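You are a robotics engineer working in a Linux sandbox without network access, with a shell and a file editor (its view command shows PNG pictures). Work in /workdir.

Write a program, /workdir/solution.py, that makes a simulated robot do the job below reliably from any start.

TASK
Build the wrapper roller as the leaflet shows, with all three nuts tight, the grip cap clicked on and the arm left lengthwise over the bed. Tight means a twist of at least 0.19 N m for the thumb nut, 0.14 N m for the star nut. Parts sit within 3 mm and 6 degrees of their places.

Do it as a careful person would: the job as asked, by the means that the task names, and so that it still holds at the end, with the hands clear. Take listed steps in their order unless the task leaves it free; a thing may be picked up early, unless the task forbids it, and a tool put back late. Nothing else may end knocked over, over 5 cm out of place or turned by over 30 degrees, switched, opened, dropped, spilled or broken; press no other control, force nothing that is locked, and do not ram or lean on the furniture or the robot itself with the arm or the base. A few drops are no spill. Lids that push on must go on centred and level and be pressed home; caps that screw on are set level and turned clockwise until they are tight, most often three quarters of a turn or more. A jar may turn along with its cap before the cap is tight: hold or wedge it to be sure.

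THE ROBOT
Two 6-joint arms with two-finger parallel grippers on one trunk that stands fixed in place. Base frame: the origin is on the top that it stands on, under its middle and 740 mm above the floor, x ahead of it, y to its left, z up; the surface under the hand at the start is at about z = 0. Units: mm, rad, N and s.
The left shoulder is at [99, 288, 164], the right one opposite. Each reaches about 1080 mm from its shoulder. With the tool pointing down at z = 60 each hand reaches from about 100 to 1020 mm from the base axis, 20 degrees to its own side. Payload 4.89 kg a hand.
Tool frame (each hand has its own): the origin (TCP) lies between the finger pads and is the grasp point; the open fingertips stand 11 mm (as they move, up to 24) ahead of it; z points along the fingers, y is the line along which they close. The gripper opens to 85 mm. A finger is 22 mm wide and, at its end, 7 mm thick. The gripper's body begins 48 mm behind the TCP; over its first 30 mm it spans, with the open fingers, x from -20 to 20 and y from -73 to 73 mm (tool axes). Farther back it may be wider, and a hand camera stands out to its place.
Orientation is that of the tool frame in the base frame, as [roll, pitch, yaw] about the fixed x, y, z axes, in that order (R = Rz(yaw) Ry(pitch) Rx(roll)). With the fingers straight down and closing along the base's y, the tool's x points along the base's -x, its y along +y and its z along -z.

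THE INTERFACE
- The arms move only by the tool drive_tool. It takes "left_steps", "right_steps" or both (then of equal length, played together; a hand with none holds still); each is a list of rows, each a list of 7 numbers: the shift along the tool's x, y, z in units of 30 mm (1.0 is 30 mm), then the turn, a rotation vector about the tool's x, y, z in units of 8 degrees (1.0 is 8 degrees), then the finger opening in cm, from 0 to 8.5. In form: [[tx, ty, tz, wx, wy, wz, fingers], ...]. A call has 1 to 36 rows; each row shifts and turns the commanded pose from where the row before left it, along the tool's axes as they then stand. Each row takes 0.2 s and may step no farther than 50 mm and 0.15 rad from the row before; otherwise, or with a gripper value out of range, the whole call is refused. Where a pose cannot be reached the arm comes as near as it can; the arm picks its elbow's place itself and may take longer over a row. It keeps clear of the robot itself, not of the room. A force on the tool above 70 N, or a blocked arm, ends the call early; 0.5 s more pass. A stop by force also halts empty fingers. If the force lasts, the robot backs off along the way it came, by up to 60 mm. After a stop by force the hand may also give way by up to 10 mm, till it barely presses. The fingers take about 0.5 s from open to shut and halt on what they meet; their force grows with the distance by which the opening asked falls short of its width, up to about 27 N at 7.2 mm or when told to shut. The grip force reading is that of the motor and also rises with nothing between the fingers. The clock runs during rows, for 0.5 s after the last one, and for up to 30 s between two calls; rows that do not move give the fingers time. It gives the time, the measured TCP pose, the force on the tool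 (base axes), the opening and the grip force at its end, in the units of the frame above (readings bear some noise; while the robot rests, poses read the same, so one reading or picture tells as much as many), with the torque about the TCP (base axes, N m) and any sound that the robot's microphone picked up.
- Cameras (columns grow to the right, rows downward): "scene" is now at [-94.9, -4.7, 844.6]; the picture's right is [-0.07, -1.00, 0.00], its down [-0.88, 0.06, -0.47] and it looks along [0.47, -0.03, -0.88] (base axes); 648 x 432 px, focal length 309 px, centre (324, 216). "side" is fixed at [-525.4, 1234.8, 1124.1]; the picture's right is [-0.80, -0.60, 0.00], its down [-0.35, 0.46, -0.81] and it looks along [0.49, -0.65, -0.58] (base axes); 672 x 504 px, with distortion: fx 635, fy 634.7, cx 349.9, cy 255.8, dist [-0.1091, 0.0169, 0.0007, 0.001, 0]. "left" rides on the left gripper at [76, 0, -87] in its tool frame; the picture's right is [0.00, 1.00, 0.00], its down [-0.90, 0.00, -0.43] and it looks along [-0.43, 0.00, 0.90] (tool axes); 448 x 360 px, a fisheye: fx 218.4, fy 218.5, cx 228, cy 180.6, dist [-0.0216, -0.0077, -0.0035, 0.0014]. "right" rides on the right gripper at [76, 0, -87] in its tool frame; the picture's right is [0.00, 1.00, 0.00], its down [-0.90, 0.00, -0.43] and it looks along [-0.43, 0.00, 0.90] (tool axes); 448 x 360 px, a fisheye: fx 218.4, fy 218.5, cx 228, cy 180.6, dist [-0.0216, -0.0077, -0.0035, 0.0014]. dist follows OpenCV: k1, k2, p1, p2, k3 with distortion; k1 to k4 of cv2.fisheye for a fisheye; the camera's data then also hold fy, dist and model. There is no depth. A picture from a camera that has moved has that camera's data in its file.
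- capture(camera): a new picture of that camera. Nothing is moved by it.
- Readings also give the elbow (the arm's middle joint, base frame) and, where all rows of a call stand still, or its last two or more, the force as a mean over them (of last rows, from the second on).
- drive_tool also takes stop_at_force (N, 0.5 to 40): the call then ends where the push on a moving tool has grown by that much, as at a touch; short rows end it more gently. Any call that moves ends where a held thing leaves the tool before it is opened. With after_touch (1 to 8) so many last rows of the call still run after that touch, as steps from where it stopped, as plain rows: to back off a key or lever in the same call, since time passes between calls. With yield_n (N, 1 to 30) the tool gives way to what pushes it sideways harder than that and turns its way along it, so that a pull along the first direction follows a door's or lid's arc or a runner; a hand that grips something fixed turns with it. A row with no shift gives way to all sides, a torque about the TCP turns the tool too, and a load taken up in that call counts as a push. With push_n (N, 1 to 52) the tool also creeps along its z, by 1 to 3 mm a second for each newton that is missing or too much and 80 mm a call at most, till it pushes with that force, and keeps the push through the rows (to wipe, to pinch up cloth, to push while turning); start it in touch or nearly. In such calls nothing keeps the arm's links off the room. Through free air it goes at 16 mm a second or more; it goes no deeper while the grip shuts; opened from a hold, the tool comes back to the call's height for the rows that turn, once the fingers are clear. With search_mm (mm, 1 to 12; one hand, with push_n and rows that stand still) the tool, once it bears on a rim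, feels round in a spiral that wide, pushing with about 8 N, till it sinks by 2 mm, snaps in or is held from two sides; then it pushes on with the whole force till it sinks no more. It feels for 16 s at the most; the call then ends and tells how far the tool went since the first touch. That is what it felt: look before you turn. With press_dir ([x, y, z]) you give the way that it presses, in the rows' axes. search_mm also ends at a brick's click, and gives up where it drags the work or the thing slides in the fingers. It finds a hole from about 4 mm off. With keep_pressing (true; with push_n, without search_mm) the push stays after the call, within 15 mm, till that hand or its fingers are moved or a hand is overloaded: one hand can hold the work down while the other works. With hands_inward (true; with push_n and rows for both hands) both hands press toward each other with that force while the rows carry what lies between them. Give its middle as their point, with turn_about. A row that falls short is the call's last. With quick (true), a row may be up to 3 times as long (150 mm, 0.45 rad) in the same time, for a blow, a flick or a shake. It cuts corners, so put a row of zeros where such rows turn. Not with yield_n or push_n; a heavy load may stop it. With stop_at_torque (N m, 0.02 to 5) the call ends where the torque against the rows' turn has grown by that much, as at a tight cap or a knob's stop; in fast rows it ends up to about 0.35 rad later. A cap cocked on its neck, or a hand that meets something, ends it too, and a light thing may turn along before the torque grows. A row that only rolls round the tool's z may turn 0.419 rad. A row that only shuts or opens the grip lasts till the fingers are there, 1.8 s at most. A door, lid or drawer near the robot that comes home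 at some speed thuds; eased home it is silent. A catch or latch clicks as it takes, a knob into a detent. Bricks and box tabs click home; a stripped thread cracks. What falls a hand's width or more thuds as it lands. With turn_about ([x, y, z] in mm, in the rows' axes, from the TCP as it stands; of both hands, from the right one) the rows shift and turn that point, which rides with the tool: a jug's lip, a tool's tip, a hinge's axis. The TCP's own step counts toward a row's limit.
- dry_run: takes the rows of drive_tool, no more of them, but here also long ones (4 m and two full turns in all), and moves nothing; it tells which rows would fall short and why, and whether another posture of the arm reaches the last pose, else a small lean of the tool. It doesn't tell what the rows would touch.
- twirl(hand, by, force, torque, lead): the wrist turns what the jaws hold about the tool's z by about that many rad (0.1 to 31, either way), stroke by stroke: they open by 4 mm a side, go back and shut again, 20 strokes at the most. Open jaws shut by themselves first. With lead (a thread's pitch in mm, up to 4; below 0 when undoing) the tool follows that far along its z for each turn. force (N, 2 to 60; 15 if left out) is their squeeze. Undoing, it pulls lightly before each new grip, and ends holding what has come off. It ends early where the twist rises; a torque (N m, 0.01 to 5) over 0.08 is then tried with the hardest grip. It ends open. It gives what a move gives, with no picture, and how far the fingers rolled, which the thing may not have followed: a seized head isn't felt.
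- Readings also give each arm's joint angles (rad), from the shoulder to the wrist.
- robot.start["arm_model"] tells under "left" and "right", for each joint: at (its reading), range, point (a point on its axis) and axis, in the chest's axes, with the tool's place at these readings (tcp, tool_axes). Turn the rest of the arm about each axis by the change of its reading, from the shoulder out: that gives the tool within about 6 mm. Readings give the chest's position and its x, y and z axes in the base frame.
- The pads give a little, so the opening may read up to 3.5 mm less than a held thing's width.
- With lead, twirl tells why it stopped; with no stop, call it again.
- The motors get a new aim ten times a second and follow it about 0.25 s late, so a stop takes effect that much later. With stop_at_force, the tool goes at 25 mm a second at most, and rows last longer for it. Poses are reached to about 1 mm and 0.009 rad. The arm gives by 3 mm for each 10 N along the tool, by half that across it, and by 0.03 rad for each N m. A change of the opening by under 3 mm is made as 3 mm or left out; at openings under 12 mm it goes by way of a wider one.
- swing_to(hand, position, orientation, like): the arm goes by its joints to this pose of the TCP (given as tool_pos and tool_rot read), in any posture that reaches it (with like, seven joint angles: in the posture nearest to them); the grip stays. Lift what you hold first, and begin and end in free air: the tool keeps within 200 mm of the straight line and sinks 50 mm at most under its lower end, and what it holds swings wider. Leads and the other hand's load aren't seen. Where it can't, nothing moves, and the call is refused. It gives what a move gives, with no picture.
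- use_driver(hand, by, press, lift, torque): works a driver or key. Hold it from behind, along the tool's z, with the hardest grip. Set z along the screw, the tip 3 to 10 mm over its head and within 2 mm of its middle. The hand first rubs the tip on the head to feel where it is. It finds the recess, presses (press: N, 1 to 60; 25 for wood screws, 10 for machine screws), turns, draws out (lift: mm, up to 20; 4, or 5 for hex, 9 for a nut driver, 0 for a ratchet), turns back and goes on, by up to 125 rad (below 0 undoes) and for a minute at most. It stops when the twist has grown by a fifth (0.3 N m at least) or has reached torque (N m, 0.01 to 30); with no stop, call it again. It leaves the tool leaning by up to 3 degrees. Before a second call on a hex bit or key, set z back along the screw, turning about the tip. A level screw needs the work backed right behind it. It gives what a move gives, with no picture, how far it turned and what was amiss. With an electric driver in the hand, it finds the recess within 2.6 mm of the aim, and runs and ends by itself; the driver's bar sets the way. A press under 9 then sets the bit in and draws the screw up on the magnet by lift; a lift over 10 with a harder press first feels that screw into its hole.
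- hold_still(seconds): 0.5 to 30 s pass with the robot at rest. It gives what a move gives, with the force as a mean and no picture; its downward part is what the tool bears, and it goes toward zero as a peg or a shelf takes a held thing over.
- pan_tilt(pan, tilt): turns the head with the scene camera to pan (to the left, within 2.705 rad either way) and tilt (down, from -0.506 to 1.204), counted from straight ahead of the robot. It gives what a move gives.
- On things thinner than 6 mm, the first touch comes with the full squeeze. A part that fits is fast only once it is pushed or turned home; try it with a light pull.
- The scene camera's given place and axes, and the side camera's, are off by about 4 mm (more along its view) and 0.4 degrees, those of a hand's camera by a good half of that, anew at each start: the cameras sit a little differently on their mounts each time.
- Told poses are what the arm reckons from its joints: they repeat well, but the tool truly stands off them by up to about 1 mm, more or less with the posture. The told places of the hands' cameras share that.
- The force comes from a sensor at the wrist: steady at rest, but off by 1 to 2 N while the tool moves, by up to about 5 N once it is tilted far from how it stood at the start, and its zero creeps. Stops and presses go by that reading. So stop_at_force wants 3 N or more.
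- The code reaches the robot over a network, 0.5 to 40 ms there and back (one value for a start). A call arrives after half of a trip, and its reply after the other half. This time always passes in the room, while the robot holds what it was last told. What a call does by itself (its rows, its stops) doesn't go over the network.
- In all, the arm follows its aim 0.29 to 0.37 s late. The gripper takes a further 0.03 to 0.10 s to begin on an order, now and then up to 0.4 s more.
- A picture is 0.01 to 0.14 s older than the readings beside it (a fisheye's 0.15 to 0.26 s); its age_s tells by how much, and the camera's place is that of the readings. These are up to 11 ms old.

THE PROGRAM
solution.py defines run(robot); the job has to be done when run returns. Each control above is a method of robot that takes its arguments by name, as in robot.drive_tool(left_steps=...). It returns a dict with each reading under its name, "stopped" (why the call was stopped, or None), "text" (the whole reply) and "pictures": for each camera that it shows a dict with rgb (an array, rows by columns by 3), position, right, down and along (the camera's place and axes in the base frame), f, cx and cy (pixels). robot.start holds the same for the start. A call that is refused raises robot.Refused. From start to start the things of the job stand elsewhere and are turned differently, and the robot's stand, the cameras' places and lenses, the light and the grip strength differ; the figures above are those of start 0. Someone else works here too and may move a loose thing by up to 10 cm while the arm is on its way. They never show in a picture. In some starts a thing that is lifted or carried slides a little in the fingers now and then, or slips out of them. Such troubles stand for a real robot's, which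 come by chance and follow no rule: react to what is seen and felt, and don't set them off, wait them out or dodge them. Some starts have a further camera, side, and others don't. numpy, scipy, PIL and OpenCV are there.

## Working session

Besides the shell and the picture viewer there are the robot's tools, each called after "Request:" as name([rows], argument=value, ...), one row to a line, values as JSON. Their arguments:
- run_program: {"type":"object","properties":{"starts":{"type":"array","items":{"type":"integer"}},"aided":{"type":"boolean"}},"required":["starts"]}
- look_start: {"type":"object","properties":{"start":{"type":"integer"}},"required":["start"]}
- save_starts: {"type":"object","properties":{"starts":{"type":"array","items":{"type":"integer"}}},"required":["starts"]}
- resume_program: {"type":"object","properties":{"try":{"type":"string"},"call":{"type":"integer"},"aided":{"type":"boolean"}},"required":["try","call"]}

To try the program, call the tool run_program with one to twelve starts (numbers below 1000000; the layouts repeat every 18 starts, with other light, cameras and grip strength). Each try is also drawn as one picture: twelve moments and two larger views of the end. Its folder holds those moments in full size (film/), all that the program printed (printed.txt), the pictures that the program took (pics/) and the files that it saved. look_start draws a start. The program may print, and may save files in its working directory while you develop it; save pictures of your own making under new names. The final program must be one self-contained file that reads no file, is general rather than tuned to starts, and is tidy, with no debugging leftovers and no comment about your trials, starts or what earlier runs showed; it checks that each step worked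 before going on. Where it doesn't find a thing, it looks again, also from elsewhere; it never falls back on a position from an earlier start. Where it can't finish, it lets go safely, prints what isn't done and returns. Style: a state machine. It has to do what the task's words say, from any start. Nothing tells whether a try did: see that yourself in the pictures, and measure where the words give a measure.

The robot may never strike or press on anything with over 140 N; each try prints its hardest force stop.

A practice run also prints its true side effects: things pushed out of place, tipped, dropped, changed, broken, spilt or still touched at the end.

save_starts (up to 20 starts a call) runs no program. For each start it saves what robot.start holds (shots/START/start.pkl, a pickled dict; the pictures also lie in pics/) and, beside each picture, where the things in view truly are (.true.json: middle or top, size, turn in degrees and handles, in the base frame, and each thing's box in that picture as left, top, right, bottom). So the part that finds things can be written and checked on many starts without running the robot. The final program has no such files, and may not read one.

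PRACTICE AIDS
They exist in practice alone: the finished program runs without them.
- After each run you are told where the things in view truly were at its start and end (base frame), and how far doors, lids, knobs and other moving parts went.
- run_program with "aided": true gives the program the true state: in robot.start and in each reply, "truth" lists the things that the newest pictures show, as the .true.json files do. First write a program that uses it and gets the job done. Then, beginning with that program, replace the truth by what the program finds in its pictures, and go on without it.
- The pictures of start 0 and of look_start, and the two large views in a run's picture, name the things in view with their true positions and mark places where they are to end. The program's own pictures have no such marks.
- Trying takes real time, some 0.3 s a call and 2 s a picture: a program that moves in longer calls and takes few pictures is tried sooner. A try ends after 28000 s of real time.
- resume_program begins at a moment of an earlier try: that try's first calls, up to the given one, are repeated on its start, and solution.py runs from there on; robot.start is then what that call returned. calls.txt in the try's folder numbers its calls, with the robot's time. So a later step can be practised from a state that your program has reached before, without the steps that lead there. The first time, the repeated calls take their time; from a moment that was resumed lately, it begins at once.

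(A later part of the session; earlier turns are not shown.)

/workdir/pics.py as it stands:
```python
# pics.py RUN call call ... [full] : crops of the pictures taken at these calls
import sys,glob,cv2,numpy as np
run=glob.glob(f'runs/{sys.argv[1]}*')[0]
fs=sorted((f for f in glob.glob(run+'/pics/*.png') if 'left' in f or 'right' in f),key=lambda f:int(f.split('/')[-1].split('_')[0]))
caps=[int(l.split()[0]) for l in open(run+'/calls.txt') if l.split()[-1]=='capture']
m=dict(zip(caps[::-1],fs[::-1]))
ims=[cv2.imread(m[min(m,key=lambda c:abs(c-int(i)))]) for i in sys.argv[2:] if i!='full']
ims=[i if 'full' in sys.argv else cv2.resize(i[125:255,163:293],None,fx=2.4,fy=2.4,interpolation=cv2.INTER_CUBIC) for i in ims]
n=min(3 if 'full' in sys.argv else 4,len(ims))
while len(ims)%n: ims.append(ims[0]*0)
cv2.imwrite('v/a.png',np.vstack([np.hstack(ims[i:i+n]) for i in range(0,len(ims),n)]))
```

```bash
cd /workdir && sed -n 290,545p src/f_job.py; cat mk.py; cat dev/hooks.py
```

```text
        lifted = raised(hand.pose, max(14, on_stud * (step.entry + 5 - off[2])))
        hand.follow([line(hand.pose, lifted), line(lifted, backed(lifted, HOVER - 14))], 0.4)
        return State.CARRY

    def tool_goal(self):
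        return self.bench.seat(self.step) @ self.goal @ inverse(self.held)

    def off_goal(self):
        """Where the held part is, from where it is to be let go."""
        return (self.hand.pose @ self.held - self.bench.seat(self.step) @ self.goal)[:3, 3]

    def carry(self):
        load = load_points(self.part.kind, inverse(self.held))
        self.hand.travel(hover_pose(self.tool_goal(), self.step.entry - self.gap), self.bench.room(), load)
        return State.SET_DOWN if self.step.aside else State.INSERT

    def approach(self, height):
        """Brings the held part over its goal, and then straight down to a height over it."""
        above = raised(self.tool_goal(), height)
        over = raised(above, max(0.0, self.hand.pose[2, 3] - above[2, 3]))
        self.hand.follow([line(self.hand.pose, over), line(over, above)], 0.5)

    def set_down(self):
        self.approach(min(15, self.off_goal()[2]))
        self.hand.lower((0, 0, -2) - self.off_goal(), 4)
        self.part.pose, self.part.score = self.bench.seat(self.todo.pop(0)) @ self.goal, 1.0
        self.let_go(12)
        self.bench.loose.append(self.part)
        return State.FIND

    def check_hold(self, view, slides=(2.0, 4.5, 7.0)):
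        """Sees how the part sits between the pads; it may have slid down by about one of these lengths."""
        hand, kind = self.hand, self.part.kind
        pose, frame = hand.pose @ self.held, hand.pose @ shift(z=fingertip(hand.width) - 6)
        frame = frame @ turn(y=math.atan2(-frame[2, 0], -frame[2, 2]))
        turns = [0.03, 0.05, 0.03] if kind is ARM else [0, 0, 0.03]
        fit = fine_fit([view], kind.shape, pose, [2, 0.1, 2 if kind is ARM else 0.002, *turns], frame)
        merit = fit.quality + 0.06 - 0.1 * max(0.0, np.linalg.norm((fit.pose - pose)[:3, 3]) - 0.8)
        for slide in slides * (fit.seen > 0.5):
            other = fine_fit([view], kind.shape, raised(pose, -slide), [0.1, 0.1, 2, *turns], frame)
            if other.quality > merit and other.pose[2, 3] < pose[2, 3]:
                fit, merit = other, other.quality
        if fit.quality < 0.25:
            raise Setback(f"the {kind.name} has shifted in the fingers")
        if fit.seen > 0.5 or kind is ARM:
            self.held = inverse(hand.pose) @ fit.pose

    def insert(self):
        step, gap, view = self.step, self.gap, self.hand.look()
        self.check_hold(view)
        if step.kind is not ARM:
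            self.find_seat(view.behind(step.kind.shape.at(self.hand.pose @ self.held)))
        self.approach(max(step.entry - gap, 0) + 5)
        self.hand.heard = False
        if step.kind is ARM:
            self.ease_home()
        elif step.torque or step.push:
            self.tap_home(step.entry - 6, step.entry - 2)
        else:
            self.tap_home(0.0 if gap else -2.5, step.leeway)
        return State.FASTEN if step.torque else State.PRESS if step.push else State.VERIFY

    def tap_home(self, floor, enough):
        """Lowers the held part toward `floor` mm over its goal, until it is within `enough` of
        the goal. Where it meets a rim before that, it taps around for the way in. A part that has
        slid in the fingers unseen seems to stop short, wherever it taps."""
        deepest, missed, aim = np.inf, [], np.zeros(2)
        for count in range(25):
            self.hand.lower(np.r_[aim, floor] - self.off_goal(), 5, rise=2.5 * bool(missed))
            if self.off_goal()[2] >= enough and count % 6 == 0:
                self.check_hold(self.hand.look())
            off = self.off_goal()
            if off[2] < enough or (floor < 0 and off[2] < min(7, deepest + 1) and len(missed) > 6):
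                return
            if off[2] < deepest - 1.5:
                deepest, missed, middle = off[2], [], aim
            missed.append(off[:2] - middle)
            aim = middle + next_tap(missed)
        raise Setback(f"the {self.step.name} stuck {off[2]:.0f} mm above its seat")

    def ease_home(self):
        """The swing arm would turn in the fingers if its far-off hub were pushed. It goes down in
        short steps, and gives way to the forces on the hub."""
        hand, aim, missed, rise = self.hand, np.zeros(2), [], 0.0
        height = PIVOT_SHOULDER + 2 - self.step.seat[2, 3]
        hand.lower(np.r_[aim, height] - self.off_goal(), 5)
        free_force, free_torque = hand.force, hand.torque
        for _ in range(50):
            height = height if rise else max(height - 3.5, -0.5)
            hand.lower(np.r_[aim, height] - self.off_goal(), 5, rise)
            lever = hand.pose[:3, :3] @ self.held[:3, 3] / 1000
            along = lever * (lever @ (hand.force - free_force))
            push = (along + np.cross(hand.torque - free_torque, lever)) / (lever @ lever)
            print(np.round(aim,1), round(height,1), self.off_goal().round(1), push.round(1))
            if height < 1.5 and (push[2] > 0.6 or height < 0):
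                return
            rise = 4.0 * (push[2] > 0.7)
            if rise and np.hypot(*push[:2]) < 0.7:
                missed.append(self.off_goal()[:2])
                aim = next_tap(missed)
            else:
                aim = aim + np.clip(0.4 * push[:2], -0.9, 0.9)
            if push[2] > 1.5:
                self.check_hold(hand.look())
        raise Setback("the swing arm did not go down over the pivot stud")

    def free_rolls(self, tool, opening):
        """How far the tool can roll from a pose, anticlockwise and clockwise."""
        room, turns = self.bench.room(), np.arange(1, 35) * 10 * DEG
        limits = []
        for sense in (-1, 1):
            gaps = self.hand.gaps([tool @ turn(z=sense * a) for a in turns], opening, room)
            limits.append(np.r_[0, turns][np.argmin([gap.min() > 0 for gap in gaps] + [False])])
        return limits

    def fasten(self):
        """Runs a nut down stroke by stroke until it bears, then twists it tight, twice, from fresh grips."""
        hand, step = self.hand, self.step
        off, opening = self.off_goal(), self.width + 8
        left = off[2]
        point = (self.bench.seat(step) @ self.grasp)[:3, 3] + off * (1, 1, 0)
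        notch = (60 if step.kind.fold else 10) * DEG
        back, on = [notch * int(angle / notch + 0.01)
                    for angle in self.free_rolls(shift(*point - hand.pose[:3, 3]) @ hand.pose, opening)]
        stroke = min(back + on, 240 * DEG)
        back, stops, margin = max(0.0, stroke - on), 0, 1.7
        for count in range(45):
            hand.regrip(opening, back, point + (0, 0, max(left, 0)))
            if stops:
                torque = margin * step.torque + max(0.0, -hand.torque[2])
                back, stopped = hand.screw(min(stroke, 55 * DEG), 0.0, torque, 0.03)
                margin = margin if stopped else max(1.3, margin - 0.15)
            elif count and left > 2.5:
                back, stopped = hand.screw(stroke, 0.0, 0.12, ROW_ROLL)
            else:
                back, stopped = hand.screw(stroke, step.pitch, 0.1, ROW_TURN)
            stops = stops + 1 if stopped else 0
            left -= step.pitch * back / (2 * math.pi)
            point[:2] += np.clip(0.08 * hand.force[:2], -0.5, 0.5)
            print('left',round(left,2),round(back/DEG),stops)
            if stops == 3:
                return State.VERIFY
            if left < -5:
                break
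        raise Setback(f"the {step.name} did not come tight")

    def press(self):
        """The pads would slide on the cap, so the shut fingertips push it until it snaps."""
        hand = self.hand
        hand.set_fingers(hand.width + 8)
        hand.move(raised(hand.pose, 16), 0.3)
        hand.set_fingers(0)
        for force in (25, 40):
            if not hand.heard:
                hand.feel(np.array([0, 0, -25]), force, 1.5)
        if not hand.heard:
            hand.drive([raised(hand.pose, -share * self.step.push / STIFFNESS) for share in np.r_[1:11, 9:-1:-2] / 10])
        if not hand.heard:
            raise Setback(f"the {self.step.name} did not click")
        return State.VERIFY

    def seated(self, pose):
        """Whether the step's part sits at its seat if it has this pose."""
        off = inverse(self.bench.seat(self.step)) @ pose
        level = np.hypot(*off[:2, 3]) < (5 if self.step.kind is ARM else 3) and tilt_of(off) < 5 * DEG
        return level and abs(off[2, 3]) < 1.8

    def seen_at_seat(self, view, spin):
        """The pose of the step's part, turned by about `spin`, if a view shows it at its seat."""
        step, kind = self.step, self.step.kind
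        if kind is not ARM:
            self.bench.locate(view.behind(kind.shape.at(self.bench.seat(step))), step)
        seat, view = self.bench.seat(step), view.behind(self.bench.fixtures())
        pose, _ = rough_fit([view], kind.shape, seat @ spin, 2, np.arange(0, 60, 5) * DEG if kind.fold == 6 else (0,))
        fit = fine_fit([view], kind.shape, pose, [1, 1, 1, 0.01, 0.01, 0.05])
        print('off seat',six(inverse(seat)@fit.pose))
        return fit.pose if fit.quality > 0.4 and self.seated(fit.pose) else None

    def step_done(self, pose):
        if self.step.kind is ARM:
            self.bench.arm = place(*pose[:2, 3], self.bench.seat(self.step)[2, 3], yaw_of(pose))
        self.bench.fitted.append(self.todo.pop(0))
        self.setbacks = 0
        return State.FIND

    def verify(self):
        step, seat = self.step, self.bench.seat(self.step)
        spin = turn(z=yaw_of(inverse(seat) @ self.hand.pose @ self.held))
        self.let_go(4 if self.gap else 8)
        middle = apply(seat, step.kind.middle())
        for view in itertools.chain([self.hand.look()], self.look_at(middle, [(90, 0, 110), (-90, 0, 110)])):
            pose = self.seen_at_seat(view, spin)
            if pose is not None:
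                return self.step_done(pose)
        self.lost_at = middle
        raise Setback(f"the {step.name} is not at its seat")

    def inspect(self):
        middle = apply(self.bench.arm, (MIDDLE, 0, 0))
        self.nearest_hand(middle)
        self.lengthwise = abs(self.bench.find_swing(self.look_down(middle, 200, 2))) < 0.5 * DEG
        return State.FINISH if self.lengthwise else State.STRAIGHTEN

    def straighten(self):
        """Takes the roller by its wooden grip and swings it back along the bed."""
        bench, hold, handle = self.bench, HOLDS["grip"], self.bench.fitted[-2]
        self.part, self.width = Part(handle.kind, bench.seat(handle)), hold.width
        way = apply(bench.bed, (POST, 0, 0)) - apply(bench.arm, (POST, 0, 0))
        self.setbacks += 1
        hand = self.nearest_hand(self.part.middle())
        hand.opening = hold.width + SPARE
        for _, _, grasp in grasps(self.part, handle):
            for pose in pick_options(hand, self.part, grasp, hand.opening, bench.room()):
                if hand.try_travel(backed(pose @ grasp, LOOK_BACK), bench.room()):
                    self.take_hold(pose @ grasp)
                    hand.feel(way * (1, 1, 0), 15)
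                    self.let_go(10)
                    return State.INSPECT if self.setbacks < MOST_SETBACKS else State.FINISH
        raise Setback("no hand can take the roller by its grip")

    def recover(self):
        """A part that is still held goes back to where it lay; any other is looked for."""
        self.setbacks += 1
        if self.setbacks > MOST_SETBACKS:
            return State.FINISH
        hand = self.hand
        if self.holding():
            below = self.step.entry - self.gap + 10 - self.off_goal()[2]
            guided = below > 0 and np.hypot(*self.off_goal()[:2]) < 15 and not self.step.aside
            if guided and hand.feel(np.array([0, 0, below]), 15):
                return State.FASTEN if self.step.torque else State.VERIFY
            self.todo = [self.bench.aside(self.part, self.part.pose)] + self.steps_left()
            self.goal, self.gap = np.eye(4), 0.0
            return State.SET_DOWN if np.linalg.norm(self.off_goal()) < 20 else State.CARRY
        if self.held is not None:
            self.lost_at = apply(hand.pose @ self.held, self.part.kind.middle())
        self.todo = self.steps_left()
        if hand.pose[2, 3] < 170:
            self.let_go(6)
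        self.held = None
        return State.FIND

    def finish(self):
        left = [step.name for step in self.steps_left()] + ["swing arm along the bed"] * (not self.lengthwise)
        print("Not done: " + ", ".join(left) if left else "The wrapper roller is built.")
        if self.holding():
            self.hand.feel(np.array([0, 0, -self.hand.pose[2, 3]]), 4, 5)
            self.let_go(10)
        self.use(self.other(self.hand))
        return State.STOP


def run(robot):
    Assembly(robot).run()
"""mk.py [final] [stop=N] [snap=RUN:CALL[:STATE]] [exp=FILE]"""
import sys,glob,pickle,zlib,base64
A=dict((a.split('=')+[1])[:2] for a in sys.argv[1:])
src='\n\n\n'.join(open(f).read().strip('\n') for f in sorted(glob.glob('src/?_*.py')))+'\n'
def snaps(run):
    out=[]
    with open(run+'/snaps.pkl','rb') as f:
        while True:
            try: out.append(pickle.load(f))
            except EOFError: return out
if 'final' not in A:
    extra=''
    if 'stop' in A: extra+=f"STOP_AT={A['stop']}\n"
    if 'snap' in A:
        run,call,*st=A['snap'].split(':'); run=glob.glob(f'runs/{run}*')[0]
        d=[d for d in snaps(run) if d['n']==int(call) and (not st or d['state']==st[0])][0]
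        print(run,d['state'],d['n'],'step',d['todo'][:1])
        extra+=f"SNAP={base64.b64encode(zlib.compress(pickle.dumps(d)))!r}\n"
    if 'exp' in A: extra+=open(A['exp']).read()+'\n'
    src+=open('dev/hooks.py').read().replace('#EXTRA\n',extra)
open('solution.py','w').write(src); compile(src,'solution.py','exec')


# ======================= development hooks =======================
import base64, pickle, sys, time, traceback, zlib
np.set_printoptions(suppress=True, precision=2, linewidth=200)
class Dv: n=0; t=0; log=open('trace.txt','w'); state=''; job=None; fits=[]; nfit=0; step=0
_print=print
def T(*a): _print(f'{Dv.n:3d} {Dv.t:5.0f}',*a,file=Dv.log,flush=True)
def print(*a): T('     >',*a)
def six(p): return np.r_[p[:3,3],rotation_of(p)/DEG]
def short(s):
    if not s: return ''
    for a,b in (('the force on the tool changed by as much as was asked','TOUCH'),("; the commanded pose now lies on the row's line, as far along as the tool got",''),('the force on the tool passed its limit at','LIMIT'),(' (the readings are from after the stop)',''),('; the commanded pose is now the measured one',' [cmd=meas]'),(' (left hand)',''),(' (right hand)',''),('stopped in ','')): s=s.replace(a,b)
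    return s
class Spy:
    def __init__(s,r): s.r=r; s.start=r.start; s.Refused=r.Refused
    def __getattr__(s,name):
        def f(**k):
            Dv.n+=1
            try: rep=getattr(s.r,name)(**k)
            except s.r.Refused as e:
                T('  REFUSED',name,str(e)[:200]); raise
            Dv.t=rep.get('time_s',Dv.t); Dv.truth=rep.get('truth') or getattr(Dv,'truth',None)
            if name=='dry_run':
                if 'every row' not in rep['text']: T('  dry',rep['text'][:160].replace('\n',' | '))
            elif name!='capture':
                side=k.get('hand') or ('left' if 'left_steps' in k else 'right' if 'right_steps' in k else Dv.job.hand.side)
                opt={a.replace('stop_at_',''):b for a,b in k.items() if not a.endswith('_steps') and a not in('press_dir','hand')}
                extra={a:b for a,b in rep.items() if not a.startswith(('left','right','chest','head','stopped in','stops so')) and a not in('text','pictures','time_s','stopped','truth')}
                if opt or rep['stopped'] or extra or Dv.state in('PICK','FASTEN','VERIFY','INSERT','PRESS','STRAIGHTEN','SET_DOWN','RECOVER'):
                    T('  ',side[0],name[:5],len(k.get(side+'_steps',[])),opt or '',rep[side+'_tool_pos'],'F',rep.get(side+'_mean force',rep[side+'_ft_force']),'M',rep[side+'_torque'],'w',rep[side+'_gripper_width'],short(rep['stopped']),extra or '')
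            return rep
        return f
_ff=fine_fit
def overlay(view,shape,pose,region,size=200):
    pts=outline(view,shape,pose,region,density=0.8)[0]
    if len(pts)<3: pts=shape.at(pose).points()
    px=view.project(pts); c=(px.min(0)+px.max(0))/2; h=min(max(np.ptp(px,axis=0).max()/2*1.25,40),220); k=size/h
    M=np.array([[k,0,size-k*c[0]],[0,k,size-k*c[1]]])
    im=cv2.warpAffine(view.picture['rgb'][:,:,::-1],M,(2*size,2*size),flags=cv2.INTER_CUBIC)
    for p in px@M[:,:2].T+M[:,2]: cv2.circle(im,(int(p[0]*8),int(p[1]*8)),4,(0,255,0),-1,cv2.LINE_AA,3)
    return im
def fine_fit(views,shape,guess,doubt,frame=None,region=None,mount=None,**k):
    out=_ff(views,shape,guess,doubt,frame,region,mount,**k)
    who=sys._getframe(1).f_code.co_name
    if who=='refit': who=sys._getframe(2).f_code.co_name
    if who not in('sightings','find_bed','<listcomp>','pinpoint') and views and not (who=='check_hold' and doubt[0]<1):
        fit=out[0] if mount is not None else out; fr=guess if frame is None else frame
        Dv.nfit+=1
        T('   fit',Dv.nfit,who,f'q={fit.quality:.2f} seen={fit.seen:.2f} d=',six(inverse(fr)@fit.pose@inverse(guess)@fr),'at',fit.pose[:3,3],f'{yaw_of(fit.pose)/DEG:.1f}', *(['mount',six(out[1])] if mount is not None else []))
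        im=overlay(views[0],shape,fit.pose,region); cv2.putText(im,f'{Dv.nfit} {who} {fit.quality:.2f}',(4,16),0,0.55,(0,255,255),1)
        cv2.imwrite(f'fit{Dv.nfit:03d}.jpg',im,[cv2.IMWRITE_JPEG_QUALITY,88])
    return out
_pp=pinpoint
def pinpoint(views,parts):
    p=_pp(views,parts); T('   pinpoint',len(views),len(parts),None if p is None else (p.kind.name,p.middle(),p.pose[2,:3]))
    if p is not None:
        Dv.nfit+=1; T('   fit',Dv.nfit,'pin'); cv2.imwrite(f'fit{Dv.nfit:03d}.jpg',np.hstack([overlay(v,p.kind.shape,p.pose,None) for v in views]))
    return p
_ch=Assembly.check_hold
def check_hold(job,view,**k):
    before=job.held; _ch(job,view,**k); d=(job.hand.pose@job.held-job.hand.pose@before)[:3,3]
    if np.linalg.norm(d)>1.2: T('   SLID',d)
Assembly.check_hold=check_hold
def snap(job,state):
    b=job.bench; steps=job.all_steps
    P=lambda p:(p.kind.name,p.pose,p.score)
    d=dict(state=state,n=Dv.n,bed=b.bed,arm=b.arm,leaflet=b.leaflet,loose=[P(p) for p in b.loose],fitted=[steps.index(s) for s in b.fitted],todo=[steps.index(s) for s in job.todo if s in steps],
        hands=[(h.mount,h.opening) for h in job.hands],busy=None if job.hand is None else job.hands.index(job.hand),held=job.held,
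        part=None if job.part is None else (b.loose.index(job.part) if job.part in b.loose else P(job.part)),
        plan=dict(grasp=job.grasp,goal=job.goal),job={k:getattr(job,k) for k in('lost_at','calibrated','setbacks','width','gap')},aside=[(s.kind.name,s.seat) for s in job.todo if s.aside],
        stands={k:v.groups[0][0] for k,v in b.stands.items()})
    with open('snaps.pkl','ab') as f: pickle.dump(d,f)
def restore(job,d):
    b=job.bench; steps=job.all_steps; P=lambda t:Part(KINDS[t[0]],t[1],t[2])
    b.bed,b.arm,b.leaflet=d['bed'],d['arm'],d['leaflet']; b.loose=[P(t) for t in d['loose']]
    b.stands={k:Shape(KINDS[k].stand).at(v) for k,v in d.get('stands',{}).items()}
    if d['part'] is not None and not isinstance(d['part'],int): job.width=HOLDS[d['part'][0]].width
    b.fitted=[steps[i] for i in d['fitted']]; job.todo=[steps[i] for i in d['todo']]
    for h,(m,o) in zip(job.hands,d['hands']): h.mount,h.opening=m,o
    job.hand=job.hands[d['busy'] or 0]; job.held=d['held']
    job.part=None if d['part'] is None else b.loose[d['part']] if isinstance(d['part'],int) else P(d['part'])
    if d['plan']: job.grasp,job.goal=d['plan']['grasp'],d['plan']['goal']
    vars(job).update(d.get('job',dict(calibrated=True))); job.surveyed=b.bed is not None
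    job.todo=[Step(k,KINDS[k],False,s,0.0,aside=True) for k,s in d.get('aside',[])]+job.todo
    if job.hand: b.idle=job.other(job.hand).body(job.other(job.hand).pose)
    Dv.n=d['n']; return State[d['state']]
def spied(name):
    inner=getattr(Assembly,name.lower())
    def f(job):
        Dv.state=name; snap(job,name); t0=time.process_time()
        if name=='FIND' and job.todo and not job.step.aside:
            if STOP_AT is not None and job.all_steps.index(job.step)>=STOP_AT: return State.STOP
            T('=====',job.all_steps.index(job.step),job.step.name)
        elif name!='PLAN': T(name)
        try: nxt=inner(job)
        except Exception as e: T('  !!',type(e).__name__,e); raise
        if name=='PLAN' and nxt is State.PICK:
            p=job; h=p.hand
            T('PLAN',h.side,'part',job.part.pose[:3,3],'grasp',six(p.grasp@DOWN),'pick',np.array(h.posture(job.part.pose@p.grasp))*[57.3,1,57.3,57.3,57.3],'goal',six(p.goal),f'cpu {time.process_time()-t0:.1f}')
        if name in('CALIBRATE','SEARCH'): T('loose',[(p.kind.name[:5],*p.middle()[:2].round().astype(int).tolist(),round(p.score,2)) for p in job.bench.loose])
        return nxt
    setattr(Assembly,name.lower(),f)
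SNAP=None; STOP_AT=None
def experiment(job,state): job.run(state)
#EXTRA
def run(robot):
    for s in State:
        if s is not State.STOP: spied(s.name)
    job=Dv.job=Assembly(Spy(robot)); job.all_steps=list(job.todo)
    state=restore(job,pickle.loads(zlib.decompress(base64.b64decode(SNAP)))) if SNAP else State.SURVEY
    try: experiment(job,state)
    except Exception: traceback.print_exc(limit=-4,file=sys.stdout)
    _print('calls',Dv.n,'time',Dv.t,'todo',len(job.todo))
```

```bash
cd /workdir && ls runs | tail -8; cat summ.py; cat t1.py; cat off.py; cat dryplan.py
```

```text
030_start21
031_start21
032_start29
032_start32
032_start33
032_start38
032_start40
032_start42
import sys,glob,re
for run in sorted(d for a in sys.argv[1:] for d in glob.glob(f'runs/{a}*')):
    try: L=open(run+'/trace.txt').read().split('\n')
    except Exception: print(run,'no trace'); continue
    print('##',run[5:],open(run+'/printed.txt').read().strip()[-400:])
    step='';taps={};low=[]
    for l in L:
        if '=====' in l: step=l.split('=====')[1].split()[0]
        if '!!' in l or 'heard' in l or 'left the tool' in l or 'LIMIT' in l or 'Not done' in l or 'SLID' in l or 'pinpoint' in l: print('   s'+step,re.sub(r'\s+',' ',re.sub(r' F \[.*?\] M \[.*?\]','',l))[:150])
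        if 'TOUCH' in l: taps[step]=taps.get(step,0)+1
        m=re.search(r'fit (\d+) (\w+) q=([\d.]+)',l)
        if m and float(m[3])<0.45: low.append(f's{step}:{m[2][:6]}#{m[1]}={m[3]}')
    print('   taps',{k:v for k,v in taps.items() if v>3},'low',' '.join(low)[:400])
from lib import *
class H:
    def __init__(s,y): s.shoulder=np.array([99,y,164.])
def bench_at(run,call):
    d=[d for d in snaps(run) if d['n']<=call][-1]; b=Bench([H(422),H(-422)]); b.bed,b.arm,b.leaflet=d['bed'],d['arm'],d['leaflet']
    b.loose=[Part(KINDS[k],p,s) for k,p,s in d['loose']]; steps=leaflet_steps(); b.fitted=[steps[i] for i in d['fitted']]
    b.stands={k:Shape(KINDS[k].stand).at(v) for k,v in d.get('stands',{}).items()}; return d,b
def test(run,calls,name,op=85,verbose=0):
    d,b=bench_at(run,calls[0]); kind=KINDS[name]; t0=time.time()
    views=[view_at(run,c,d,op).behind(b.fixtures()+b.feet) for c in calls]
    rests=[raised(kind.rest(up),h) for up in kind.ups for h in (0,10)]
    found=sorted([p for v in views for p in sightings(v,kind,rests,b.unknown)],key=lambda p:-p.score)[:12]
    rows=[]
    for part in found:
        pose,_=rough_fit(views,kind.shape,part.pose,4,about=part.middle())
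        fit=fine_fit(views,kind.shape,pose,[3,3,2,.1,.1,.1],shift(*apply(pose,kind.middle())))
        col=max(colour_share(v,kind,fit.pose) for v in views); sc=fit.quality*(.4+.6*col)
        rows.append((sc*fit.length**.25,sc,fit.length,apply(fit.pose,kind.middle()),fit.pose[2,:3]))
    rows.sort(key=lambda r:-r[0]); print(name,calls,round(time.time()-t0,1))
    other=[r for r in rows if np.linalg.norm(r[3]-rows[0][3])>6 or r[4]@rows[0][4]<.8]
    for r in rows[:1]+other[:1]: print(f'    {r[0]:.2f} {r[1]:.2f} {r[2]:.0f}',r[3].round(),r[4].round(2))
if __name__=='__main__':
    R='031_start21'
    test(R,[345,348],'cap'); test(R,[389,392],'cap'); test(R,[429],'cap',39); test(R,[412],'cap',39)
    test(R,[188,191,194],'star nut'); test(R,[220,223,226],'star nut'); test(R,[269,272,275],'star nut')
    test(R,[146,149,152],'thumb nut'); test(R,[468,475,482],'collar'); test(R,[527,530,533],'bearing block'); test(R,[584,587,590],'grip')
    test('029_start24',[251,254,257],'collar')
# a job restored from a snapshot, with a robot that only pretends
from dryplan import *
def job_at(run,call,state=None):
    d=[d for d in snaps(run) if d['n']==call and (state is None or d['state']==state)][-1]
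    job=Assembly(Fake(int(run.split('start')[1])%18)); b=job.bench; steps=list(job.todo); P=lambda t:Part(KINDS[t[0]],t[1],t[2])
    b.bed,b.arm,b.leaflet=d['bed'],d['arm'],d['leaflet']; b.loose=[P(t) for t in d['loose']]
    b.stands={k:Shape(KINDS[k].stand).at(v) for k,v in d.get('stands',{}).items()}
    b.fitted=[steps[i] for i in d['fitted']]; job.todo=[steps[i] for i in d['todo']]; vars(job).update(d['job']); job.surveyed=True
    for h,(m,o) in zip(job.hands,d['hands']): h.mount,h.opening=m,o; h.pose=h.rest(45*DEG)
    job.held=d['held']; job.grasp,job.goal=d['plan']['grasp'],d['plan']['goal']
    job.part=None if d['part'] is None else b.loose[d['part']] if isinstance(d['part'],int) else P(d['part'])
    return job
# offline check of the planner on the true layouts
from lib import *
class Fake:
    class Refused(Exception): pass
    def __init__(s,st): s.start=pickle.load(open(f'shots/{st}/start.pkl','rb'))
    def dry_run(s,**k): return dict(text='every row is in reach')
def fake_follow(self,legs,speed=1): self.pose=legs[-1](1)
Hand.follow=fake_follow; Hand.look=lambda s:1
def setup(st):
    T=truth(st); job=Assembly(Fake(st)); b=job.bench
    t=[t for t in T if t['name']=='roller bed'][0]; b.bed=place(*t['centre'][:2],0,t['yaw']*DEG)@shift(-155); b.leaflet=place(t['centre'][0]+105,t['centre'][1]+10)
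    for k in KINDS.values():
        for t in T:
            if t['name']==NAME[k.name]: b.loose.append(Part(k,place(*t['centre'][:2],0,(t['yaw']+90*(k.name=='drum'))*DEG)@k.first_rest()@shift(*((-146,-3,0) if k.name=='swing arm' else (0,0,0)))))
    job.surveyed=job.calibrated=True
    for h in job.hands: h.pose=h.rest(45*DEG)
    return job
def one(job,out):
    b=job.bench; job.find()
    try:
        while job.plan() is State.PLAN: pass
        h=job.hand; h.pose=b.seat(job.step)@job.goal@job.grasp; h.opening=job.width+8; h.draw_back((60,32,16),b.room(job.part))
        lean=round(tilt_of(job.grasp@DOWN)/DEG)
        out.append(h.side[0]+(str(lean) if lean else '')+(f'g{job.gap:.0f}' if job.gap else ''))
        if abs(job.other(h).posture(job.other(h).pose)[0])/DEG//1 not in(44,45): out[-1]+='*'
        if job.step.aside: job.part.pose=b.seat(job.todo.pop(0))@job.goal; job.part.score=2; out[-1]+='>'; return None
        if job.part.kind.stand: b.stands[job.part.kind.name]=Shape(job.part.kind.stand).at(job.part.pose)
        return True
    except Setback as e:
        out.append('X('+job.step.name+':'+str(e)[:12]+')')
        if job.step.aside: job.todo.pop(0)
        return False
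def advance(job):
    b=job.bench; b.loose.remove(job.part)
    if job.step.kind is ARM: b.arm=b.seat(job.step)
    b.fitted.append(job.todo.pop(0))
if __name__=='__main__':
  for st in map(int,sys.argv[1:]):
    job=setup(st); t0=time.time(); out=[]; arm,=job.bench.all_loose(ARM)
    for hand in job.hands[::-1]:
        spots={fork:apply(arm.pose,(fork,0,FORK_TOP)) for fork in FORKS}; n=''
        for fork in sorted(FORKS,key=lambda fork:abs(np.hypot(*(spots[fork]-hand.shoulder)[:2])-450)):
            job.use(hand,spots[fork]); k=len(list(job.look_at(spots[fork],((-135,0,80),(-90,20,170),(-45,0,80),(45,0,80),(90,-15,150),(135,0,80))))); n+='io'[fork>100]+str(k)
            if k>=4: break
        out.append(n)
    while job.todo:
        if one(job,out) is not None: advance(job)
    print(st,*out,round(time.time()-t0),flush=True)
```

```bash
cd /workdir && grep -n -B12 -A12 "no clear way" runs/032_start33/trace.txt | cut -c1-220 | head -70
```

```text
18- 86   121   dry right hand would fall short: row 4, 5, 6, 7, 8, 9 (row 4: the arm would meet the other arm; short by 65.0 mm and 0.175 rad; no clear posture reaches the last po
19- 87   121   dry right hand would fall short: row 6, 7, 8 (row 6: the arm would meet the other arm; short by 71.0 mm and 0.175 rad; no clear posture reaches the last pose from h
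20- 88   121   dry right hand would fall short: row 3, 4, 5, 6, 7, 8, 9, 10, 11, 12 (row 3: the arm would meet the other arm; short by 46.0 mm and 0.07 rad; no clear posture reach
21- 89   121   dry right hand would fall short: row 4, 5, 6, 7, 8, 9 (row 4: the arm would meet the other arm; short by 65.0 mm and 0.175 rad; no clear posture reaches the last po
22- 90   121   dry right hand would fall short: row 6, 7, 8 (row 6: the arm would meet the other arm; short by 71.0 mm and 0.175 rad; no clear posture reaches the last pose from h
23- 91   121   dry right hand would fall short: row 3, 4, 5, 6, 7, 8, 9, 10, 11, 12 (row 3: the arm would meet the other arm; short by 46.0 mm and 0.07 rad; no clear posture reach
24- 92   121   dry right hand would fall short: row 4, 5, 6, 7, 8, 9 (row 4: the arm would meet the other arm; short by 65.0 mm and 0.175 rad; no clear posture reaches the last po
25- 93   121   dry right hand would fall short: row 6, 7, 8 (row 6: the arm would meet the other arm; short by 71.0 mm and 0.175 rad; no clear posture reaches the last pose from h
26- 94   121   dry right hand would fall short: row 3, 4, 5, 6, 7, 8, 9, 10, 11, 12 (row 3: the arm would meet the other arm; short by 46.0 mm and 0.07 rad; no clear posture reach
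27- 95   121   dry right hand would fall short: row 4, 5, 6, 7, 8, 9 (row 4: the arm would meet the other arm; short by 65.0 mm and 0.175 rad; no clear posture reaches the last po
28- 96   121   dry right hand would fall short: row 6, 7, 8 (row 6: the arm would meet the other arm; short by 71.0 mm and 0.175 rad; no clear posture reaches the last pose from h
29- 97   121   dry right hand would fall short: row 3, 4, 5, 6, 7, 8, 9, 10, 11, 12 (row 3: the arm would meet the other arm; short by 46.0 mm and 0.07 rad; no clear posture reach
30: 97   121   !! Setback the right arm has no clear way
31: 97   121      > SURVEY: the right arm has no clear way
32- 97   121 RECOVER
33- 97   121 ===== 0 lower pivot collar
34- 97   121 SURVEY
35- 98   121   dry right hand would fall short: row 4, 5, 6, 7, 8, 9 (row 4: the arm would meet the other arm; short by 65.0 mm and 0.175 rad; no clear posture reaches the last po
36- 99   121   dry right hand would fall short: row 6, 7, 8 (row 6: the arm would meet the other arm; short by 71.0 mm and 0.175 rad; no clear posture reaches the last pose from h
37-100   121   dry right hand would fall short: row 3, 4, 5, 6, 7, 8, 9, 10, 11, 12 (row 3: the arm would meet the other arm; short by 46.0 mm and 0.07 rad; no clear posture reach
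38-101   121   dry right hand would fall short: row 4, 5, 6, 7, 8, 9 (row 4: the arm would meet the other arm; short by 65.0 mm and 0.175 rad; no clear posture reaches the last po
39-102   121   dry right hand would fall short: row 6, 7, 8 (row 6: the arm would meet the other arm; short by 71.0 mm and 0.175 rad; no clear posture reaches the last pose from h
40-103   121   dry right hand would fall short: row 3, 4, 5, 6, 7, 8, 9, 10, 11, 12 (row 3: the arm would meet the other arm; short by 46.0 mm and 0.07 rad; no clear posture reach
41-104   121   dry right hand would fall short: row 4, 5, 6, 7, 8, 9 (row 4: the arm would meet the other arm; short by 65.0 mm and 0.175 rad; no clear posture reaches the last po
42-105   121   dry right hand would fall short: row 6, 7, 8 (row 6: the arm would meet the other arm; short by 71.0 mm and 0.175 rad; no clear posture reaches the last pose from h
43-106   121   dry right hand would fall short: row 3, 4, 5, 6, 7, 8, 9, 10, 11, 12 (row 3: the arm would meet the other arm; short by 46.0 mm and 0.07 rad; no clear posture reach
44-107   121   dry right hand would fall short: row 4, 5, 6, 7, 8, 9 (row 4: the arm would meet the other arm; short by 65.0 mm and 0.175 rad; no clear posture reaches the last po
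45-108   121   dry right hand would fall short: row 6, 7, 8 (row 6: the arm would meet the other arm; short by 71.0 mm and 0.175 rad; no clear posture reaches the last pose from h
46-109   121   dry right hand would fall short: row 3, 4, 5, 6, 7, 8, 9, 10, 11, 12 (row 3: the arm would meet the other arm; short by 46.0 mm and 0.07 rad; no clear posture reach
47:109   121   !! Setback the right arm has no clear way
48:109   121      > SURVEY: the right arm has no clear way
49-109   121 RECOVER
50-109   121 ===== 0 lower pivot collar
51-109   121 SURVEY
52-110   121   dry right hand would fall short: row 4, 5, 6, 7, 8, 9 (row 4: the arm would meet the other arm; short by 65.0 mm and 0.175 rad; no clear posture reaches the last po
53-111   121   dry right hand would fall short: row 6, 7, 8 (row 6: the arm would meet the other arm; short by 71.0 mm and 0.175 rad; no clear posture reaches the last pose from h
54-112   121   dry right hand would fall short: row 3, 4, 5, 6, 7, 8, 9, 10, 11, 12 (row 3: the arm would meet the other arm; short by 46.0 mm and 0.07 rad; no clear posture reach
55-113   121   dry right hand would fall short: row 4, 5, 6, 7, 8, 9 (row 4: the arm would meet the other arm; short by 65.0 mm and 0.175 rad; no clear posture reaches the last po
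56-114   121   dry right hand would fall short: row 6, 7, 8 (row 6: the arm would meet the other arm; short by 71.0 mm and 0.175 rad; no clear posture reaches the last pose from h
57-115   121   dry right hand would fall short: row 3, 4, 5, 6, 7, 8, 9, 10, 11, 12 (row 3: the arm would meet the other arm; short by 46.0 mm and 0.07 rad; no clear posture reach
58-116   121   dry right hand would fall short: row 4, 5, 6, 7, 8, 9 (row 4: the arm would meet the other arm; short by 65.0 mm and 0.175 rad; no clear posture reaches the last po
59-117   121   dry right hand would fall short: row 6, 7, 8 (row 6: the arm would meet the other arm; short by 71.0 mm and 0.175 rad; no clear posture reaches the last pose from h
60-118   121   dry right hand would fall short: row 3, 4, 5, 6, 7, 8, 9, 10, 11, 12 (row 3: the arm would meet the other arm; short by 46.0 mm and 0.07 rad; no clear posture reach
61-119   121   dry right hand would fall short: row 4, 5, 6, 7, 8, 9 (row 4: the arm would meet the other arm; short by 65.0 mm and 0.175 rad; no clear posture reaches the last po
62-120   121   dry right hand would fall short: row 6, 7, 8 (row 6: the arm would meet the other arm; short by 71.0 mm and 0.175 rad; no clear posture reaches the last pose from h
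63-121   121   dry right hand would fall short: row 3, 4, 5, 6, 7, 8, 9, 10, 11, 12 (row 3: the arm would meet the other arm; short by 46.0 mm and 0.07 rad; no clear posture reach
64:121   121   !! Setback the right arm has no clear way
65:121   121      > SURVEY: the right arm has no clear way
66-121   121 RECOVER
67-121   121 ===== 0 lower pivot collar
68-121   121 SURVEY
69-122   121   dry right hand would fall short: row 4, 5, 6, 7, 8, 9 (row 4: the arm would meet the other arm; short by 65.0 mm and 0.175 rad; no clear posture reaches the last po
70-123   121   dry right hand would fall short: row 6, 7, 8 (row 6: the arm would meet the other arm; short by 71.0 mm and 0.175 rad; no clear posture reaches the last pose from h
71-124   121   dry right hand would fall short: row 3, 4, 5, 6, 7, 8, 9, 10, 11, 12 (row 3: the arm would meet the other arm; short by 46.0 mm and 0.07 rad; no clear posture reach
72-125   121   dry right hand would fall short: row 4, 5, 6, 7, 8, 9 (row 4: the arm would meet the other arm; short by 65.0 mm and 0.175 rad; no clear posture reaches the last po
73-126   121   dry right hand would fall short: row 6, 7, 8 (row 6: the arm would meet the other arm; short by 71.0 mm and 0.175 rad; no clear posture reaches the last pose from h
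74-127   121   dry right hand would fall short: row 3, 4, 5, 6, 7, 8, 9, 10, 11, 12 (row 3: the arm would meet the other arm; short by 46.0 mm and 0.07 rad; no clear posture reach
75-128   121   dry right hand would fall short: row 4, 5, 6, 7, 8, 9 (row 4: the arm would meet the other arm; short by 65.0 mm and 0.175 rad; no clear posture reaches the last po
76-129   121   dry right hand would fall short: row 6, 7, 8 (row 6: the arm would meet the other arm; short by 71.0 mm and 0.175 rad; no clear posture reaches the last pose from h
77-130   121   dry right hand would fall short: row 3, 4, 5, 6, 7, 8, 9, 10, 11, 12 (row 3: the arm would meet the other arm; short by 46.0 mm and 0.07 rad; no clear posture reach
78-131   121   dry right hand would fall short: row 4, 5, 6, 7, 8, 9 (row 4: the arm would meet the other arm; short by 65.0 mm and 0.175 rad; no clear posture reaches the last po
79-132   121   dry right hand would fall short: row 6, 7, 8 (row 6: the arm would meet the other arm; short by 71.0 mm and 0.175 rad; no clear posture reaches the last pose from h
80-133   121   dry right hand would fall short: row 3, 4, 5, 6, 7, 8, 9, 10, 11, 12 (row 3: the arm would meet the other arm; short by 46.0 mm and 0.07 rad; no clear posture reach
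81:133   121   !! Setback the right arm has no clear way
82:133   121      > SURVEY: the right arm has no clear way
83-133   121 RECOVER
84-133   121 ===== 0 lower pivot collar
85-133   121 SURVEY
86-134   121   dry right hand would fall short: row 4, 5, 6, 7, 8, 9 (row 4: the arm would meet the other arm; short by 65.0 mm and 0.175 rad; no clear posture reaches the last po
87-135   121   dry right hand would fall short: row 6, 7, 8 (row 6: the arm would meet the other arm; short by 71.0 mm and 0.175 rad; no clear posture reaches the last pose from h
```

```bash
cd /workdir && cat lib.py | head -60; cat sub.py; python3 pics.py 032_start42 123 126 129
```

```text
import glob,pickle,json,time,sys
exec('\n'.join(open(f).read() for f in sorted(glob.glob('/workdir/src/?_*.py'))))
np.set_printoptions(suppress=True, precision=2, linewidth=200)
NAME={'swing arm':'swing arm','collar':'brass collar','star nut':'star nut','bearing block':'bearing block','wiper':'dough wiper','drum':'steel drum','cover':'bearing cover','thumb nut':'thumb nut','grip':'wooden grip','cap':'grip cap'}
def truth(st):
    T={}
    for f in glob.glob(f'/workdir/shots/{st%18}/pics/*.true.json'):
        for t in json.load(open(f))['things']: T[(t['name'],tuple(t['centre']))]=t
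    return list(T.values())
def six(p): return np.r_[p[:3,3],rotation_of(p)/DEG]
def snaps(run):
    out=[]
    with open(glob.glob(f'/workdir/runs/{run}*')[0]+'/snaps.pkl','rb') as f:
        while True:
            try: out.append(pickle.load(f))
            except EOFError: return out
def picture(run,n):
    f=glob.glob(f'/workdir/runs/{run}*/pics/{n:03d}_*.png')[0]
    d=json.load(open(f[:-4]+'.json')); d['rgb']=cv2.imread(f)[:,:,::-1].copy(); return d
def told_tool(p):
    t=np.eye(4); t[:3,:3]=Rotation.from_matrix(np.array([p[k] for k in('right','down','along')],float).T).as_matrix(); t[:3,3]=p['position']
    return t@inverse(MOUNT)
def capture_at(run,call):
    run=glob.glob(f'/workdir/runs/{run}*')[0]
    fs=sorted((f for f in glob.glob(run+'/pics/*.png') if 'left' in f.split('/')[-1] or 'right' in f.split('/')[-1]),key=lambda f:int(f.split('/')[-1].split('_')[0]))
    caps=[int(l.split()[0]) for l in open(run+'/calls.txt') if l.split()[-1]=='capture']
    f=dict(zip(caps[::-1],fs[::-1]))[call]
    d=json.load(open(f[:-4]+'.json')); d['rgb']=cv2.imread(f)[:,:,::-1].copy(); d['side']=int('right' in f.split('/')[-1]); return d
def captures(run):
    return [int(l.split()[0]) for l in open(glob.glob(f'/workdir/runs/{run}*')[0]+'/calls.txt') if l.split()[-1]=='capture']
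def view_at(run,call,d,opening=85):
    p=capture_at(run,call); return View(p,told_tool(p),opening,d['hands'][p['side']][0])
def overlay(view,shape,pose,region=None,size=160,least=40,text=''):
    pts=outline(view,shape,pose,region,density=0.8)[0]
    if len(pts)<3: pts=shape.at(pose).points()
    px=view.project(pts); c=(px.min(0)+px.max(0))/2; h=min(max(np.ptp(px,axis=0).max()/2*1.25,least),220); k=size/h
    M=np.array([[k,0,size-k*c[0]],[0,k,size-k*c[1]]])
    im=cv2.warpAffine(view.picture['rgb'][:,:,::-1],M,(2*size,2*size),flags=cv2.INTER_CUBIC)
    for p in px@M[:,:2].T+M[:,2]: cv2.circle(im,(int(p[0]*8),int(p[1]*8)),4,(0,255,0),-1,cv2.LINE_AA,3)
    cv2.putText(im,text,(4,16),0,0.5,(0,255,255),1)
    return im
def sheet(ims,n=4):
    ims=list(ims)
    while len(ims)%n: ims.append(ims[0]*0)
    cv2.imwrite('/workdir/v/a.png',np.vstack([np.hstack(ims[i:i+n]) for i in range(0,len(ims),n)]))
def sub(f,*pairs):
    s=open(f).read()
    for a,b in zip(pairs[::2],pairs[1::2]):
        assert s.count(a)==1,(f,a,s.count(a)); s=s.replace(a,b)
    open(f,'w').write(s)
def between(f,a,b,new):
    s=open(f).read(); assert s.count(a)==1,(f,a,s.count(a)); i=s.index(a); j=s.index(b,i) if b else len(s)
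    open(f,'w').write(s[:i]+new+s[j:])
```

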